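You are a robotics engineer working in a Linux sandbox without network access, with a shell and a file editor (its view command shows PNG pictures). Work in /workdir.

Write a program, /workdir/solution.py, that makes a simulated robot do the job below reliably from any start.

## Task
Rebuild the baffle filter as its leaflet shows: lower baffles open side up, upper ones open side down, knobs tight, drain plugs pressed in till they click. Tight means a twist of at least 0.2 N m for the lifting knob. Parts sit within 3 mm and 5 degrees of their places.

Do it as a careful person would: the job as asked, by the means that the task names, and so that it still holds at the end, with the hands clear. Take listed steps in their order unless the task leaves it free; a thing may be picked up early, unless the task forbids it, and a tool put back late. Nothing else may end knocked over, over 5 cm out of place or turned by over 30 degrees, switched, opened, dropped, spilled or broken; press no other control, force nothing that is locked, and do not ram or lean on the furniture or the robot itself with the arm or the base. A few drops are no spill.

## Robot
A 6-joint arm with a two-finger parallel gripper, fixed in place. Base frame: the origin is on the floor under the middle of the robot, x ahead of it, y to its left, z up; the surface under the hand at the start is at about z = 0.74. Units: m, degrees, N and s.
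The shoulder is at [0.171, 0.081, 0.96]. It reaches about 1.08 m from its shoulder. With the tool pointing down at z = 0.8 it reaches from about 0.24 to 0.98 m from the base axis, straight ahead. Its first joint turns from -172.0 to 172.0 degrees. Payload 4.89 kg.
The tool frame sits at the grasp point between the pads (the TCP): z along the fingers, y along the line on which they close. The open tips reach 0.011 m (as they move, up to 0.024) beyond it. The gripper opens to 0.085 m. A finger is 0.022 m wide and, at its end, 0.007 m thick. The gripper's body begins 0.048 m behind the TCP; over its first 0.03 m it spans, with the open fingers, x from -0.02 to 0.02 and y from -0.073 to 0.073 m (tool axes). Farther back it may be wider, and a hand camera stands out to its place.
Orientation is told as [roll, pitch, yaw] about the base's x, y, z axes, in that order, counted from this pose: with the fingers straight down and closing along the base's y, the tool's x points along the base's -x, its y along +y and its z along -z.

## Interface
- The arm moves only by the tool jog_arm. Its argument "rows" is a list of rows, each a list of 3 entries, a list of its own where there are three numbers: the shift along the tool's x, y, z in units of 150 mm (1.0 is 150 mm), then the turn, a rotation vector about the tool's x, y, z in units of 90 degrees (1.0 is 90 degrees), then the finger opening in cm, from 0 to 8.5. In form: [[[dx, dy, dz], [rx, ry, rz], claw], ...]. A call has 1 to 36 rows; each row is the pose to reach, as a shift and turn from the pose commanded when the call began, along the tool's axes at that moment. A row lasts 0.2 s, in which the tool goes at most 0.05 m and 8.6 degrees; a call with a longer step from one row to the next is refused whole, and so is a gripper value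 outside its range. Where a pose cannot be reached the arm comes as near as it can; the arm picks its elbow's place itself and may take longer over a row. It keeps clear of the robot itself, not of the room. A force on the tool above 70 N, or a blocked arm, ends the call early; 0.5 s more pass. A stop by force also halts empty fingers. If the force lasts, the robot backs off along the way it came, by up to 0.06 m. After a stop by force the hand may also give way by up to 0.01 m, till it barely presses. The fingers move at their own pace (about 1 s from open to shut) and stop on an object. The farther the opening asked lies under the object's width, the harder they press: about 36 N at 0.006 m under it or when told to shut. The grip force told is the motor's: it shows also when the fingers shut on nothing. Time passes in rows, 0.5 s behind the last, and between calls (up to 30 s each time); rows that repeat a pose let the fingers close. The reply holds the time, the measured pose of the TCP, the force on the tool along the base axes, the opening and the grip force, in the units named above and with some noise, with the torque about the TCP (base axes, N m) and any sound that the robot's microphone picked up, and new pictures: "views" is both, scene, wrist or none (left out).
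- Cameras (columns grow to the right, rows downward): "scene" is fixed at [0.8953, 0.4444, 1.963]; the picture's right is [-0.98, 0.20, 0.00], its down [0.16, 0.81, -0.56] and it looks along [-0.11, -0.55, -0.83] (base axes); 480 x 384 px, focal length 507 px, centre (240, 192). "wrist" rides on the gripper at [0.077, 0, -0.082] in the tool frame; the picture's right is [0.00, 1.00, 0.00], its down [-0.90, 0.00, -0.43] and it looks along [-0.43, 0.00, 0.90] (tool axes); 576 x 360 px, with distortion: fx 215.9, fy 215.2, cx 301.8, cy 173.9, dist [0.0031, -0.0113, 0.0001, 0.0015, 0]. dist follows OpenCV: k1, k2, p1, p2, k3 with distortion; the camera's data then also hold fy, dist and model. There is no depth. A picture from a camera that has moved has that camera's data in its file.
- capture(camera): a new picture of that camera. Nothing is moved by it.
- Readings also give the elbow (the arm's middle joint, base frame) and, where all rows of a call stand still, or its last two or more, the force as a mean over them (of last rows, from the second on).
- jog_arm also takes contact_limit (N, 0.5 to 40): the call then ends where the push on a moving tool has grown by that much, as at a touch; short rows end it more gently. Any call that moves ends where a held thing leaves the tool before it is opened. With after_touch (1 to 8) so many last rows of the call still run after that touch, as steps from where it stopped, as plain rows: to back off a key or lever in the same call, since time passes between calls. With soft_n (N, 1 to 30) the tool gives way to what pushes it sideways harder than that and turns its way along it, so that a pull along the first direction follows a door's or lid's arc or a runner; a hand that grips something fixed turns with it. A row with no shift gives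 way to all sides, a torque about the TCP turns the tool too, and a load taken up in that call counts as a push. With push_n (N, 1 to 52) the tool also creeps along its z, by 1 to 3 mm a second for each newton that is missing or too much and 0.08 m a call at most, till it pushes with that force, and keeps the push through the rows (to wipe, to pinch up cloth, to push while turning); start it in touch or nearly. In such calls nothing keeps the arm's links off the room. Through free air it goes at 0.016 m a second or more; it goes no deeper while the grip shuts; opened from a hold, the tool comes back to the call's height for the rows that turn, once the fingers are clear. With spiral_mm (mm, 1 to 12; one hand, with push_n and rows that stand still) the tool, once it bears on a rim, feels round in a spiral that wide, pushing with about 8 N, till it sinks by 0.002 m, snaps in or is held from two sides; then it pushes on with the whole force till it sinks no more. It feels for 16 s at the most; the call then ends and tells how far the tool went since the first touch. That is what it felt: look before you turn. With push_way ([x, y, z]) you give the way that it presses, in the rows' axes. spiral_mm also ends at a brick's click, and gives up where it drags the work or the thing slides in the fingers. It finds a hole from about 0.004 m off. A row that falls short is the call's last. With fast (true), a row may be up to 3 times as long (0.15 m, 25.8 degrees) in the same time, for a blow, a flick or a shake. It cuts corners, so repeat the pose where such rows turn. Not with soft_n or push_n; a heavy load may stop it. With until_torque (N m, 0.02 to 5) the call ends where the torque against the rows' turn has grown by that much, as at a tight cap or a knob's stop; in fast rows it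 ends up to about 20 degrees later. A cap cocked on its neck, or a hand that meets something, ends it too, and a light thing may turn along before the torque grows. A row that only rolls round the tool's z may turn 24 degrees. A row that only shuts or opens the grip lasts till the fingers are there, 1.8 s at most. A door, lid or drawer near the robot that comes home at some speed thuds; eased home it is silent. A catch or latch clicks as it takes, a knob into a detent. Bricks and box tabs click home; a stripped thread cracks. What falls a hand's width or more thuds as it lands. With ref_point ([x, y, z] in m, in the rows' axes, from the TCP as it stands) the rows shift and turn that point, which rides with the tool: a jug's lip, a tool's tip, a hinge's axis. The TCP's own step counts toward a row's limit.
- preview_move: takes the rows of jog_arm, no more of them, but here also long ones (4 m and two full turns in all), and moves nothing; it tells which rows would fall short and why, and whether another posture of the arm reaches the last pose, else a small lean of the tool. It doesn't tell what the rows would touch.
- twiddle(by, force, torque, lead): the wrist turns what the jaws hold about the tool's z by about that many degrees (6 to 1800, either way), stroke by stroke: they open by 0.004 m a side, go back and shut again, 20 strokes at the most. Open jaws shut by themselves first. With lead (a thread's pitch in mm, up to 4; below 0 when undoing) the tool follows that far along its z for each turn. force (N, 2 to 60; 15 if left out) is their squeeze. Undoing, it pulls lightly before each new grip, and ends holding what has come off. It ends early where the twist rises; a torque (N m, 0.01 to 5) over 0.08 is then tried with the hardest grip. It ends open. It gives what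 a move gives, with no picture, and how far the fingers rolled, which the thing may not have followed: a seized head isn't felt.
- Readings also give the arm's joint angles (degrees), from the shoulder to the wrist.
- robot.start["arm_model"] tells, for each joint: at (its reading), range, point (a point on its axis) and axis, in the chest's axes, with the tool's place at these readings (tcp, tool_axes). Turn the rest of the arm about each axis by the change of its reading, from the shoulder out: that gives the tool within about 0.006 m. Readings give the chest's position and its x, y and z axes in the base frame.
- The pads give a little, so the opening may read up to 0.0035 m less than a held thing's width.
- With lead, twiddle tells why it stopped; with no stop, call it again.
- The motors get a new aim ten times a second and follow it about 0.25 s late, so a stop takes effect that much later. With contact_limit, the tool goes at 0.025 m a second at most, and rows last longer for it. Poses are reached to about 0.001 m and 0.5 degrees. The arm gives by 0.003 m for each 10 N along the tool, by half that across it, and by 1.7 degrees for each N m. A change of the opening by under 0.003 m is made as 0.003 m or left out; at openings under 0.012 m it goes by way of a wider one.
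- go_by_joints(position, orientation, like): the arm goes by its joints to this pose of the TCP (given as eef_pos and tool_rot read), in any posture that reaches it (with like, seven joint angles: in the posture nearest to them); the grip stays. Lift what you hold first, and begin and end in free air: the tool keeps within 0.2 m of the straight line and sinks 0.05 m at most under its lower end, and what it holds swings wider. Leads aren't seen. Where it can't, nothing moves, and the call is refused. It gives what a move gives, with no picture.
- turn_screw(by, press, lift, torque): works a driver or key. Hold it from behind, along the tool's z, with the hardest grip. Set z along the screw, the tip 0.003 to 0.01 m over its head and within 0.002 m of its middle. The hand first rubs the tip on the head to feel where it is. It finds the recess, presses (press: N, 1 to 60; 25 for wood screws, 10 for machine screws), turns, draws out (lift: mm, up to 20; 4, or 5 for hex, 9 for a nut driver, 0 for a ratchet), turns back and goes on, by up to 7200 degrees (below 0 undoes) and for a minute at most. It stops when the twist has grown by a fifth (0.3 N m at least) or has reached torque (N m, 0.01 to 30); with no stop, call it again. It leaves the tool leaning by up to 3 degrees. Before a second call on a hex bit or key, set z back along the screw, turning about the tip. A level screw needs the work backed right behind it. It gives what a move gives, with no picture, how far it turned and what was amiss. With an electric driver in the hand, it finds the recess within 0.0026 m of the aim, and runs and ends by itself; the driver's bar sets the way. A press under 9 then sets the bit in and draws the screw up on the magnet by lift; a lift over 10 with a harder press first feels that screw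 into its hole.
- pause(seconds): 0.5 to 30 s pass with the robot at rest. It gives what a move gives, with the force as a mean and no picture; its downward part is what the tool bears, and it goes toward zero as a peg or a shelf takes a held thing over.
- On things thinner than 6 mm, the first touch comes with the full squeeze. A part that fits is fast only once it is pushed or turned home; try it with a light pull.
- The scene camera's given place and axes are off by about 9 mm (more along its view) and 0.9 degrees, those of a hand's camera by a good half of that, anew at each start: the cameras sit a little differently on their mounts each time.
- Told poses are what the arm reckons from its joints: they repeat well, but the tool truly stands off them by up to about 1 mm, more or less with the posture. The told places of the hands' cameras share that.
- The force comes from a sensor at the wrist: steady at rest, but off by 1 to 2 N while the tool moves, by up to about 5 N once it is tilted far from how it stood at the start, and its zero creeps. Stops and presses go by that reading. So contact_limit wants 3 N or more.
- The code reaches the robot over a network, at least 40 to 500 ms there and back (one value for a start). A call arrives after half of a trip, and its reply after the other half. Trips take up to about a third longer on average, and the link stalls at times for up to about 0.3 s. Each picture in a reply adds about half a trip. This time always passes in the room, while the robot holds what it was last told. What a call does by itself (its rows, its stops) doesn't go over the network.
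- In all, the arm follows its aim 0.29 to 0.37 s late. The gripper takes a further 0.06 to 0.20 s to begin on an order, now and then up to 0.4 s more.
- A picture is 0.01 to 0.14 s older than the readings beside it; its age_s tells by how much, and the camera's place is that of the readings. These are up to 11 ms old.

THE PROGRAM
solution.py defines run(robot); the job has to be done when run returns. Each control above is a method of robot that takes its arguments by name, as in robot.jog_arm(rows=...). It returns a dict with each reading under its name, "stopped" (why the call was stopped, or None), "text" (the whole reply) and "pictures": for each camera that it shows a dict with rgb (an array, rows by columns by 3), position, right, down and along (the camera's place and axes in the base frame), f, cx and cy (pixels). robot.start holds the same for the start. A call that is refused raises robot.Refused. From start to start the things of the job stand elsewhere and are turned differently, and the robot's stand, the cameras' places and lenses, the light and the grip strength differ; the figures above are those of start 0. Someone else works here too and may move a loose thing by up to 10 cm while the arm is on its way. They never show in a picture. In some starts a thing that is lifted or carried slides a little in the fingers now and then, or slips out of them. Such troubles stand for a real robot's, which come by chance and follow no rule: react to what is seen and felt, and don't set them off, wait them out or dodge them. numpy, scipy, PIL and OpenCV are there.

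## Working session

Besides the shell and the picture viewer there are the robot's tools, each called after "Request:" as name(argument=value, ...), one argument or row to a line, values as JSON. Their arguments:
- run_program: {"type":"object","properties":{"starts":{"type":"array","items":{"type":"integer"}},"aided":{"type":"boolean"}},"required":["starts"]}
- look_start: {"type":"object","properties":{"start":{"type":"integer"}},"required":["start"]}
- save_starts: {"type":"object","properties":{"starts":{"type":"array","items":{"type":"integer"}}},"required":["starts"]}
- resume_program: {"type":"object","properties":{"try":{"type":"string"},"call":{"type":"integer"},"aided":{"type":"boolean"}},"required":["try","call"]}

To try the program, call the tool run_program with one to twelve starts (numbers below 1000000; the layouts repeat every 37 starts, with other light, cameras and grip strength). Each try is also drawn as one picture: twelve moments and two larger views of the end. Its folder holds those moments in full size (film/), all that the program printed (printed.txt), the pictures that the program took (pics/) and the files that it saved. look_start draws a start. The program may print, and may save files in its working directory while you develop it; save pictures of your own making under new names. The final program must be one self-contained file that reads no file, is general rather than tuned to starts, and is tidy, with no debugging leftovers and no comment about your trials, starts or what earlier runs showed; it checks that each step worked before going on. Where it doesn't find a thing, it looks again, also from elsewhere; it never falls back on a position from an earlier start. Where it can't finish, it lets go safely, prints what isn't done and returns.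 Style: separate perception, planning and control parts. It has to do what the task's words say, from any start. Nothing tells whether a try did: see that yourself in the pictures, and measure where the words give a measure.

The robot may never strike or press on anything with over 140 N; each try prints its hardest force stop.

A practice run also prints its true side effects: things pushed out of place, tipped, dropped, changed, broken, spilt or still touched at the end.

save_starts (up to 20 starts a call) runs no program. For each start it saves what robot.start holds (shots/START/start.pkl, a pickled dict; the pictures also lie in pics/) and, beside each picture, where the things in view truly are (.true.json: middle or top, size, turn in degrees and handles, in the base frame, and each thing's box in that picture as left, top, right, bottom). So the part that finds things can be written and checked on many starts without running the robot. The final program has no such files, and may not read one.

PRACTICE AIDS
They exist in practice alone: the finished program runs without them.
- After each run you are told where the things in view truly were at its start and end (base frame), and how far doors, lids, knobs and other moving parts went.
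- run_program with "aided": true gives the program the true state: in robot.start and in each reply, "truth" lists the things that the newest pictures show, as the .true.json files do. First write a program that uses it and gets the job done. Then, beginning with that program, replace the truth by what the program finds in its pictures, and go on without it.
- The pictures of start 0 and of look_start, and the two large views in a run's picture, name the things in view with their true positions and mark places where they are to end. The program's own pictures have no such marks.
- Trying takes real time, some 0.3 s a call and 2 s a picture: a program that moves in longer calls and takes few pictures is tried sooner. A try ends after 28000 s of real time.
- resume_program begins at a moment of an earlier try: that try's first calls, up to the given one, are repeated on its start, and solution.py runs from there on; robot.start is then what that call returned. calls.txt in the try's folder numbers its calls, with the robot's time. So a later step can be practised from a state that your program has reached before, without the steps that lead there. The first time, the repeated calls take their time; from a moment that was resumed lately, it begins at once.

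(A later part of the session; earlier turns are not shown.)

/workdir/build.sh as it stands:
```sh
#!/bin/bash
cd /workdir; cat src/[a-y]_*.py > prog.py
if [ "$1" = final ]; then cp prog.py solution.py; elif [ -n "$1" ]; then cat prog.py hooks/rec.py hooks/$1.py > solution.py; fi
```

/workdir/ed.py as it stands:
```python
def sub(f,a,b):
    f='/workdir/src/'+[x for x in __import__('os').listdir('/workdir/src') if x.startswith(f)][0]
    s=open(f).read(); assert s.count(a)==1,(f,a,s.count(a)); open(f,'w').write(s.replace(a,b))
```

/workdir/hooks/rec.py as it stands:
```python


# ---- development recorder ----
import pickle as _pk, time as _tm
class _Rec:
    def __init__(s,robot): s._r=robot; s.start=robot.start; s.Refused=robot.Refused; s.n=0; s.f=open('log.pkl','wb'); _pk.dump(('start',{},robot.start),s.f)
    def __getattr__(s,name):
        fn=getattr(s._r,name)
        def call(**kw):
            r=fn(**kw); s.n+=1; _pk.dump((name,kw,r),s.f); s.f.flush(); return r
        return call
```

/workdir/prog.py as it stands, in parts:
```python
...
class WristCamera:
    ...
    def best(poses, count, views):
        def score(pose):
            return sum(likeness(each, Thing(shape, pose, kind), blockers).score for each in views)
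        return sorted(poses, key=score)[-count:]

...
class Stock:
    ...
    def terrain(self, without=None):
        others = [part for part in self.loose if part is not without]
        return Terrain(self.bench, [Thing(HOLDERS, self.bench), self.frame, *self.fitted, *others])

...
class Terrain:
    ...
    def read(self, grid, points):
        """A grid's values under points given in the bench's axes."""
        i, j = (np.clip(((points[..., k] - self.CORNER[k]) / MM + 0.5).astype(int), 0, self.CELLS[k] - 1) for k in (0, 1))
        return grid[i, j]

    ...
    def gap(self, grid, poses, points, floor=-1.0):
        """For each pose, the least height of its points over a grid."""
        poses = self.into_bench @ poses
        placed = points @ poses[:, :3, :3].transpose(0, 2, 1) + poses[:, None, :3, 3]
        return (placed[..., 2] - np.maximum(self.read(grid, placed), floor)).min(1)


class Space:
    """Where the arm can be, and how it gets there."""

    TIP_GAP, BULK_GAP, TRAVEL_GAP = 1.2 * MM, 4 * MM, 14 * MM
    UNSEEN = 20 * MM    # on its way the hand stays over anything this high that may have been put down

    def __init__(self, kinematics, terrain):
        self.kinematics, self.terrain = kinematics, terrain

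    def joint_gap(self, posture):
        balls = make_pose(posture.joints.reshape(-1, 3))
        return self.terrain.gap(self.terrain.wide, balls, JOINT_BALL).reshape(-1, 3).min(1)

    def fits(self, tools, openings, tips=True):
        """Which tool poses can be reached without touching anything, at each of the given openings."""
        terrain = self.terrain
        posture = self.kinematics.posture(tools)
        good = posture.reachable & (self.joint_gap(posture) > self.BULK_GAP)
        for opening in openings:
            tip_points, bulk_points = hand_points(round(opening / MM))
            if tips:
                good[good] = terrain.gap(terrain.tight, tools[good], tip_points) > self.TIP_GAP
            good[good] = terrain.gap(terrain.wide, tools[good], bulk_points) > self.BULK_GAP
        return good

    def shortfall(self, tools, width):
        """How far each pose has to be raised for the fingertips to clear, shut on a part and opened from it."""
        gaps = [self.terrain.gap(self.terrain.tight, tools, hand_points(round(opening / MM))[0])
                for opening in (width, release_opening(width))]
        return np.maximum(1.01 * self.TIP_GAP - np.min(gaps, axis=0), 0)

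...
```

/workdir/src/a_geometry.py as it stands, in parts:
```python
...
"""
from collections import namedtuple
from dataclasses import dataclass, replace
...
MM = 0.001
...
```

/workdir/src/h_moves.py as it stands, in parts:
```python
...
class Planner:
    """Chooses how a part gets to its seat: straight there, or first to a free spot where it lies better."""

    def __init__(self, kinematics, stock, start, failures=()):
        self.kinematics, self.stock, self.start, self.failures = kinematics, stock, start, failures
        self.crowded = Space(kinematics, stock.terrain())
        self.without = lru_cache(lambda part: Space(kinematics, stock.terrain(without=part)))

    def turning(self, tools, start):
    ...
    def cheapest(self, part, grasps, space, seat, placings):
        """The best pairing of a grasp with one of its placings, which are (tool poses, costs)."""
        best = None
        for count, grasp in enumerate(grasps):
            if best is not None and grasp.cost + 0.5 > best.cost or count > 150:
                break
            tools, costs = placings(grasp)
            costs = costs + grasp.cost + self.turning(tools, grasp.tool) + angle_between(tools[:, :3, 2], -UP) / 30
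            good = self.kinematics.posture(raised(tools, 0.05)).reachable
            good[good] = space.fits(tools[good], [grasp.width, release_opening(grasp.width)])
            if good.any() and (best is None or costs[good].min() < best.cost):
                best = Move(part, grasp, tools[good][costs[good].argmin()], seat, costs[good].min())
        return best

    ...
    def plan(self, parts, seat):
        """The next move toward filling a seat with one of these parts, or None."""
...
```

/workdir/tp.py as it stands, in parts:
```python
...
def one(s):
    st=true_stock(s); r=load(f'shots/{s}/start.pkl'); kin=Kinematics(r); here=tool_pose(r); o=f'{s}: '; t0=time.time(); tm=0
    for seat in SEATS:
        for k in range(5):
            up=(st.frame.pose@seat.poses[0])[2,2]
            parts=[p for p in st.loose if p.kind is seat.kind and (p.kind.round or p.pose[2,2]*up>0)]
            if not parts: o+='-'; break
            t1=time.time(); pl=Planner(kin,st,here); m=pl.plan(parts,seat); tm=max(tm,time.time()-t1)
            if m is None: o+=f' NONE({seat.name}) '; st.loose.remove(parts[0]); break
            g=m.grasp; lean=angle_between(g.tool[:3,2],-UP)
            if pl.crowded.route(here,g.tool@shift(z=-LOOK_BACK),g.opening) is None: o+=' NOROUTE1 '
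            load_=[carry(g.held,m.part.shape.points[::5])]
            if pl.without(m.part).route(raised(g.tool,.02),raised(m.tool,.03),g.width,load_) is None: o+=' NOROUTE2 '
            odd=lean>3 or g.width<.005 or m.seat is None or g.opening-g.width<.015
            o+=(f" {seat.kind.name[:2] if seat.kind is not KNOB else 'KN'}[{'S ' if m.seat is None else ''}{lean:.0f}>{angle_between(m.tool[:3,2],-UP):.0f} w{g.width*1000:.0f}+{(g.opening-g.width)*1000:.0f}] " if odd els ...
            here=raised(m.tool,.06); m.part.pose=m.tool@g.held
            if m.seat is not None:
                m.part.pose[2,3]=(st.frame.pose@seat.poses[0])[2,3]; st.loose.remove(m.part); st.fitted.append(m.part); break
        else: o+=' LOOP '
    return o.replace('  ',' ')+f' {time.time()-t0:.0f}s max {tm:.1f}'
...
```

```bash
cd /workdir && export OMP_NUM_THREADS=1 OPENBLAS_NUM_THREADS=1 && python3 - <<'EOF'
from ed import sub
sub('g_','''    """Where the arm can be, and how it gets there."""

    TIP_GAP, BULK_GAP, TRAVEL_GAP = 1.2 * MM, 4 * MM, 14 * MM
''','''    """Where the arm can be, and how it gets there. With a margin under 1 the hand may brush things."""

    TRAVEL_GAP = 14 * MM
''')
sub('g_','''    def __init__(self, kinematics, terrain):
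        self.kinematics, self.terrain = kinematics, terrain
''','''    def __init__(self, kinematics, terrain, margin=1):
        self.kinematics, self.terrain = kinematics, terrain
        self.tip_gap, self.bulk_gap = 1.2 * MM * margin, 4 * MM * margin
''')
sub('g_','''    def fits(self, tools, openings, tips=True):''','''    def fits(self, tools, openings):''')
sub('g_','''(self.joint_gap(posture) > self.BULK_GAP)''','''(self.joint_gap(posture) > self.bulk_gap)''')
sub('g_','''            if tips:
                good[good] = terrain.gap(terrain.tight, tools[good], tip_points) > self.TIP_GAP
''','''            good[good] = terrain.gap(terrain.tight, tools[good], tip_points) > self.tip_gap
''')
sub('g_','bulk_points) > self.BULK_GAP','bulk_points) > self.bulk_gap')
sub('g_','1.01 * self.TIP_GAP - np.min','self.tip_gap + 0.01 * MM - np.min')
sub('h_','''    def __init__(self, kinematics, stock, start, failures=()):
        self.kinematics, self.stock, self.start, self.failures = kinematics, stock, start, failures
        self.crowded = Space(kinematics, stock.terrain())
        self.without = lru_cache(lambda part: Space(kinematics, stock.terrain(without=part)))
''','''    def __init__(self, kinematics, stock, start, failures=(), margin=1):
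        self.kinematics, self.stock, self.start, self.failures = kinematics, stock, start, failures
        self.crowded = Space(kinematics, stock.terrain(), margin)
        self.without = lru_cache(lambda part: Space(kinematics, stock.terrain(without=part), margin))
''')
sub('h_','''        best = None
        for count, grasp in enumerate(grasps):
            if best is not None and grasp.cost + 0.5 > best.cost or count > 150:
                break
''','''        best, holds = None, Counter()
        for grasp in grasps:
            if best is not None and grasp.cost + 0.5 > best.cost or len(holds) > 120:
                break
            hold = tuple(np.round(grasp.held[:3, 2:] * (10, 500)).flat)
            holds[hold] += 1
            if holds[hold] > (1 if best is None else 4):
                continue
''')
sub('a_','from collections import namedtuple','from collections import Counter, namedtuple')
open('src/h_moves.py','a').write('''

def next_move(kinematics, stock, start, failures, parts, seat):
    """The planner's move, with smaller margins only where none is found otherwise."""
    moves = (Planner(kinematics, stock, start, failures, margin).plan(parts, seat) for margin in (1, 0, -1.5))
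    return next((move for move in moves if move is not None), None)
''')
s=open('tp.py').read()
s=s.replace('m=pl.plan(parts,seat);','m=next_move(kin,st,here,(),parts,seat);').replace("odd=lean>3","odd=lean>13")
open('tp.py','w').write(s)
EOF
./build.sh; python3 tp.py
```

```text
0: .... ba[16>12 w30+16] ba[40>0 w1+16] ......... dr[57>31 w16+16] - 4s max 0.5
1: ..... ba[8>0 w1+16] ..... ke[0>0 w30+10] .. KN[S 12>12 w27+16] . dr[S 0>0 w16+16] dr[57>33 w16+16] - 3s max 1.2
2: ..... ba[S 33>33 w1+16] ......... KN[S 15>16 w27+16] KN[S 48>42 w27+16] . dr[60>30 w16+16] - 5s max 1.1
3: ..... ba[24>0 w1+16] ......... dr[S 0>0 w16+16] dr[57>33 w16+16] - 4s max 1.4
4: ..... ba[32>0 w1+16] ......... dr[S 0>0 w16+16] dr[57>33 w16+16] - 3s max 0.8
5: ............... dr[S 0>0 w16+16] dr[57>33 w16+16] - 2s max 0.9
6: ..... ba[23>0 w30+16] ........ KN[S 24>24 w27+16] KN[S 48>42 w27+16] . dr[S 0>0 w16+16] dr[60>30 w16+16] - 4s max 0.8
7: ............... dr[S 35>0 w21+10] dr[60>30 w16+16] - 5s max 2.9
8: .............. KN[S 57>33 w27+16] KN[S 48>42 w27+16] . dr[S 0>0 w16+16] dr[60>30 w16+16] - 4s max 1.4
9: ............... dr[57>33 w16+16] - 1s max 0.1
10: ............... dr[S 0>0 w16+16] dr[60>30 w16+16] - 2s max 0.7
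11: .............. KN[S 57>33 w27+16] KN[S 48>42 w27+16] . dr[57>33 w16+16] - 2s max 1.0
12: ............... dr[S 24>24 w16+16] dr[57>33 w16+16] - 3s max 1.0
13: ..... ba[16>12 w30+16] ......... dr[S 0>0 w16+16] dr[60>30 w16+16] - 2s max 0.8
14: ..... ba[5>0 w1+16] ......... dr[57>33 w16+16] - 1s max 0.2
15: ............... dr[S 0>23 w16+16] dr[60>30 w16+16] - 4s max 1.3
16: .............. KN[S 12>12 w27+16] . dr[60>30 w16+16] - 1s max 0.1
17: .............. KN[S 57>33 w27+16] KN[S 48>42 w27+16] . dr[S 0>0 w16+7] dr[57>33 w16+16] - 3s max 1.1
18: ............... dr[57>33 w16+16] - 1s max 0.3
19: ..... ba[16>12 w30+16] ......... dr[S 12>0 w21+16] dr[57>33 w16+16] - 2s max 0.8
20: ............... dr[S 0>3 w16+16] dr[57>33 w16+16] - 2s max 0.8
21: ..... ba[20>12 w1+16] ......... dr[S 0>0 w16+16] dr[57>33 w16+16] - 2s max 0.6
22: ..... ba[16>12 w30+16] ........ KN[S 0>0 w27+16] KN[S 48>42 w27+16] . dr[S 19>34 w16+16] dr[60>30 w16+16] - 3s max 1.6
23: ............... dr[S 0>0 w21+16] dr[60>30 w16+16] - 3s max 1.5
24: ..... ba[S 29>33 w30+16] ......... KN[S 12>12 w27+16] . dr[S 24>0 w21+16] dr[60>30 w16+16] - 2s max 0.6
25: . ba[19>0 w30+16] ............. dr[S 0>0 w16+16] dr[60>30 w16+16] - 3s max 1.0
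26: ..... ba[13>0 w1+16] ......... dr[S 12>0 w21+16] dr[60>30 w16+16] - 3s max 0.9
27: ..... ba[16>12 w30+16] ......... dr[S 24>24 w16+16] dr[57>33 w16+16] - 3s max 1.4
28: .............. KN[S 57>33 w27+16] KN[S 48>42 w27+16] . dr[57>33 w16+16] - 5s max 2.5
29: ba[14>0 w30+16] .... ba[25>0 w1+16] .........-- 3s max 0.4
30: ba[19>0 w30+16] ............. KN[S 24>24 w27+16] . dr[S 0>0 w16+16] dr[60>30 w16+16] - 4s max 1.2
31: ............... dr[57>33 w16+16] - 2s max 0.4
32: .............. KN[S 57>33 w27+16] KN[S 48>42 w27+16] . dr[S 0>0 w16+16] dr[60>30 w16+16] - 5s max 2.5
33: ............... dr[S 0>0 w16+16] dr[60>30 w16+16] - 3s max 0.9
34: ..... ba[20>12 w1+16] ........ KN[S 12>12 w27+16] .-- 1s max 0.2
35: ............... dr[S 0>0 w16+16] dr[60>30 w16+16] - 4s max 0.8
36: ............... dr[S 0>0 w16+16] dr[60>30 w16+16] - 3s max 1.0
```

```bash
cd /workdir && ls runs/008_start5 runs/007_start5 | head -40; cat runs/008_start5/printed.txt | head -60; for f in runs/008_start5/*.py; do tail -60 $f; done
```

```text
runs/007_start5:
calls.txt
film
film.png
pics
printed.txt
s01_hand.pkl
s01_hand_scene.png
s01_hand_wrist.png
s02_hand.pkl
s02_hand_scene.png
s02_hand_wrist.png
s03_hand.pkl
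s03_hand_scene.png
s03_hand_wrist.png
s04_hand.pkl
s04_hand_scene.png
s04_hand_wrist.png
s05_hand.pkl
s05_hand_scene.png
s05_hand_wrist.png
s06_overplug.pkl
s06_overplug_wrist.png
s07_held.pkl
s07_held_wrist.png
s08_laid.pkl
s08_laid_wrist.png
s09_laid2.pkl
s09_laid2_wrist.png
s10_lean.pkl
s10_lean_scene.png
s10_lean_wrist.png
s11_gripped.pkl
s11_gripped_wrist.png
s12_held60.pkl
s12_held60_wrist.png
s13_hoverplug.pkl
s13_hoverplug_scene.png
s13_hoverplug_wrist.png
s14_inserted.pkl
grip 2.3 123.1 [0.5247, 0.1453, 0.8318] [-0.1, -0.2, 167.9] q7 -166.6 F [-0.7, 0.0, 0.4] T [-0.01, -0.09, 0.0] w 0.0281 23.1 |  None
stroke 127.3 [0.5246, 0.145, 0.8309] [0.0, 0.2, -163.3] q7 164.7 F [-0.9, 0.9, 0.5] T [-0.12, -0.05, 0.03] w 0.0281 22.6 |  None
back 132.7 [0.5245, 0.1452, 0.8312] [0.0, -0.2, 166.0] q7 -164.7 F [-0.2, 0.7, -0.1] T [-0.13, -0.06, 0.04] w 0.0281 20.9 |  None
stroke 136.5 [0.5248, 0.1448, 0.83] [0.0, 0.0, -163.5] q7 164.8 F [-0.7, 1.5, 0.1] T [-0.19, -0.05, 0.03] w 0.0281 21.3 |  None
back 141.9 [0.5251, 0.1449, 0.8304] [0.0, 0.0, 166.5] q7 -165.1 F [-0.7, 0.5, 0.5] T [-0.06, -0.12, 0.0] w 0.0276 17.0 |  None
stroke 145.7 [0.525, 0.145, 0.8296] [0.0, 0.0, -163.8] q7 165.2 F [0.0, 0.9, 0.3] T [-0.12, 0.03, 0.02] w 0.0276 17.1 |  None
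back 151.1 [0.5249, 0.145, 0.8297] [0.1, 0.0, 166.3] q7 -164.9 F [-1.0, 0.6, 0.2] T [-0.12, -0.14, -0.01] w 0.0271 16.2 |  None
stroke 155.3 [0.5248, 0.1451, 0.8286] [0.1, -0.1, -163.4] q7 164.8 F [-0.8, 1.1, -0.2] T [-0.14, -0.1, 0.01] w 0.0271 16.2 |  None
back 160.9 [0.5248, 0.1451, 0.8286] [0.0, -0.1, 166.4] q7 -165.0 F [-0.6, 0.1, 0.8] T [-0.04, -0.08, 0.0] w 0.0268 20.7 |  None
stroke 165.2 [0.5248, 0.1451, 0.828] [0.0, -0.1, -163.7] q7 165.1 F [0.1, 0.2, 0.4] T [-0.05, 0.02, 0.03] w 0.0268 20.6 |  None
back 170.9 [0.5249, 0.145, 0.828] [-0.3, -0.1, 166.6] q7 -165.4 F [0.1, 1.1, 0.1] T [-0.18, 0.02, -0.01] w 0.0276 17.2 |  None
stroke 174.7 [0.525, 0.1451, 0.8267] [0.0, 0.0, -164.0] q7 165.4 F [-0.3, 0.6, 0.1] T [-0.12, -0.06, 0.0] w 0.0276 16.3 |  None
back 180.5 [0.5251, 0.1451, 0.8269] [0.1, 0.0, 166.5] q7 -165.1 F [-0.8, 0.7, 0.3] T [-0.13, -0.1, -0.01] w 0.0276 20.1 |  None
stroke 183.4 [0.5247, 0.1452, 0.8264] [0.1, -0.1, -31.6] q7 33.0 F [0.3, 1.1, 0.6] T [-0.13, -0.07, -0.08] w 0.0268 17.2 | stopped in row 11: the torque grew by the amount asked; the commanded pose is now the measured one None
rest 184.6 [0.5247, 0.1452, 0.8264] [0.0, -0.1, -31.5] q7 32.9 F [0.0, 0.9, 0.4] T [-0.12, -0.08, 0.08] w 0.0268 16.8 |  None
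grip 3.5 186.0 [0.5247, 0.1452, 0.8264] [0.1, -0.1, -31.5] q7 32.8 F [-0.4, 0.6, 0.5] T [-0.09, -0.05, 0.0] w 0.0355 0.0 |  None
grip 0.0 187.6 [0.5247, 0.1452, 0.8265] [0.0, -0.1, -31.5] q7 32.9 F [-0.2, -0.8, 1.1] T [-0.11, 0.02, -0.02] w 0.0264 42.7 |  None
step 188.6 [0.5247, 0.1452, 0.8265] [0.0, -0.1, -34.2] q7 35.6 F [-1.2, 0.1, 1.0] T [0.2, -0.09, 0.05] w 0.0264 43.1 |  None
step 189.8 [0.5247, 0.1452, 0.8265] [0.1, -0.1, -37.3] q7 38.7 F [-1.1, 0.2, 0.1] T [0.21, -0.17, 0.11] w 0.0268 42.9 |  None
step 190.8 [0.5247, 0.1452, 0.8265] [0.1, -0.1, -40.5] q7 41.9 F [1.1, 1.8, 0.2] T [-0.47, 0.03, 0.14] w 0.0268 42.6 |  None
step 191.9 [0.5247, 0.1453, 0.8264] [0.1, -0.1, -43.0] q7 44.4 F [-1.0, 0.3, 0.7] T [-0.17, -0.03, 0.09] w 0.0268 42.5 |  None
step 192.8 [0.5247, 0.1453, 0.8264] [0.1, -0.1, -46.0] q7 47.4 F [-0.3, 0.3, -0.2] T [-0.3, -0.06, 0.17] w 0.0268 42.8 |  None
step 193.8 [0.5247, 0.1453, 0.8264] [0.1, -0.1, -49.0] q7 50.4 F [1.1, 1.2, 0.2] T [-0.39, 0.04, 0.23] w 0.0268 42.3 |  None
step 194.8 [0.5247, 0.1453, 0.8264] [0.0, -0.1, -51.9] q7 53.3 F [-1.5, -0.1, 2.5] T [0.04, 0.11, 0.18] w 0.0268 43.2 |  None
step 195.8 [0.5247, 0.1453, 0.8264] [0.0, -0.1, -54.9] q7 56.4 F [-1.6, 0.0, 0.9] T [0.15, -0.15, 0.22] w 0.0268 42.9 |  None
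step 196.8 [0.5247, 0.1453, 0.8264] [0.1, -0.1, -57.9] q7 59.3 F [0.1, 1.0, 0.4] T [-0.12, -0.04, 0.29] w 0.0268 42.5 |  None
step 197.8 [0.5247, 0.1453, 0.8264] [0.1, -0.1, -60.9] q7 62.3 F [2.5, 1.1, 0.9] T [-0.29, 0.02, 0.44] w 0.0268 43.1 |  None
grip 4.0 199.3 [0.5247, 0.1453, 0.8264] [0.1, -0.1, -61.6] q7 63.0 F [0.0, 1.2, 0.7] T [-0.18, -0.01, 0.0] w 0.0404 0.1 |  None
[{'name': 'lifting knob', 'centre': [0.525, 0.145, 0.802], 'size': [0.028, 0.027, 0.027], 'yaw': 48.0, 'tilt': 0, 'foot_top_z': [0.789, 0.816]}, {'name': 'lifting knob', 'centre': [0.754, -0.306, 0.753], 'size': [0.028, 0.027, 0.027], 'yaw': -164.0, 'tilt': 0, 'foot_top_z': [0.74, 0.767]}]
import numpy as np, cv2, pickle, os, sys, time
from scipy.spatial.transform import Rotation as Rot
R0=np.diag([-1.,1,-1])
def pose_of(r):
    return np.array(r['eef_pos'],float), Rot.from_euler('xyz',r['tool_rot'],degrees=True).as_matrix()@R0
def rot(roll,pitch,yaw): return Rot.from_euler('xyz',[roll,pitch,yaw],degrees=True).as_matrix()@R0
class Arm:
    def __init__(s,robot):
        s.r=robot; s.last=robot.start; s.p,s.R=pose_of(s.last); s.claw=s.last['gripper_width']*100; s.claw=min(s.claw,8.5); s.log=[]
    def move(s,p,R=None,claw=None,step=0.045,astep=8,hold=0,**kw):
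        p=np.array(p,float); R=s.R if R is None else R
        if claw is not None: s.claw=claw
        while True:
            d=s.R.T@(p-s.p); w=Rot.from_matrix(s.R.T@R).as_rotvec(degrees=True)
            n=max(1,int(np.ceil(max(np.linalg.norm(d)/step,np.linalg.norm(w)/astep))))
            m=min(n,34)
            rows=[[list(d*i/n/0.15),list(w*i/n/90),s.claw] for i in range(1,m+1)]
            k=dict(kw)
            if m<n: k.pop('views',None)
            else: rows+= [rows[-1]]*hold
            r=s.r.jog_arm(rows=rows,**k); s.last=r
            if r['stopped']:
                print('STOP',r['stopped']); s.p,s.R=pose_of(r); return r
            s.p=s.p+s.R@d*m/n; s.R=s.R@Rot.from_rotvec(w*m/n,degrees=True).as_matrix()
            if m==n: return r
    def shot(s,name,cam='wrist'):
        r=s.r.capture(camera=cam)
        pickle.dump({'pic':r['pictures'][cam],'pose':pose_of(s.last),'truth':r.get('truth')},open(name+'.pkl','wb'))
        cv2.imwrite(name+'.png',r['pictures'][cam]['rgb'][:,:,::-1])
        return r
CAM=np.array([0.077,0,-0.082]); ALONG=np.array([-0.43,0,0.903])
def look_pose(target,dist,R):
    c=np.array(target)-R@ALONG*dist
    return c-R@CAM
def run(robot):
    a=Arm(robot); n=[0]
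    skip=set(robot.start)|{'truth','mean force',"joints allow a turn about the tool's z of",'stops so far'}
    def say(tag,r,full=False):
        print(tag,r['time_s'],r['eef_pos'],r['tool_rot'],'q7',r['joint angles'][-1],'F',r['force'],'T',r['torque'],'w',r['gripper_width'],r['grip_force'],'|',(r['stopped'] or '')[:170],r.get('heard'))
    def grip(c):
        a.claw=c; r=robot.jog_arm(rows=[[[0,0,0],[0,0,0],c]]); a.last=r; say('grip %.1f'%c,r); return r
    def roll(deg,dz,c,per=23.5,pre=[],post=[],**kw):
        m=int(np.ceil(abs(deg)/per)); rows=[[[0,0,dz*i/m/0.15],[0,0,deg*i/m/90],c] for i in range(1,m+1)]
        rows=[[[0,0,0],[0,0,0],x] for x in pre]+rows+[[rows[-1][0],rows[-1][1],x] for x in post]
        r=robot.jog_arm(rows=rows,**kw); a.last=r; return r
    grip(2.3)
    for i in range(9):
        q=a.last['joint angles'][-1]
        r=roll(165-q,0.0009,2.3,until_torque=0.15); say('stroke',r,bool(r['stopped']))
        if r['stopped']: break
        q=r['joint angles'][-1]
        r=roll(-165-q,0,3.5,pre=[3.5],post=[2.3],**({'fast':True} if i%2 else {})); say('back',r)
    say('rest',robot.pause(seconds=0.5)); grip(3.5); 
    if a.last['joint angles'][-1]>100: say('back',roll(-90,0,3.5))
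    grip(0)
    for i in range(10):
        r=roll(3,0,0); say('step',r,True)
        if abs(r['torque'][2])>0.45: break
    grip(4.0); a.p,a.R=pose_of(a.last); a.move(a.p+[0,0,0.05]); r=robot.jog_arm(rows=[[[0,0,0],[0,0,0],4]],views='wrist'); print([t for t in r['truth'] if 'knob' in t['name']])
```

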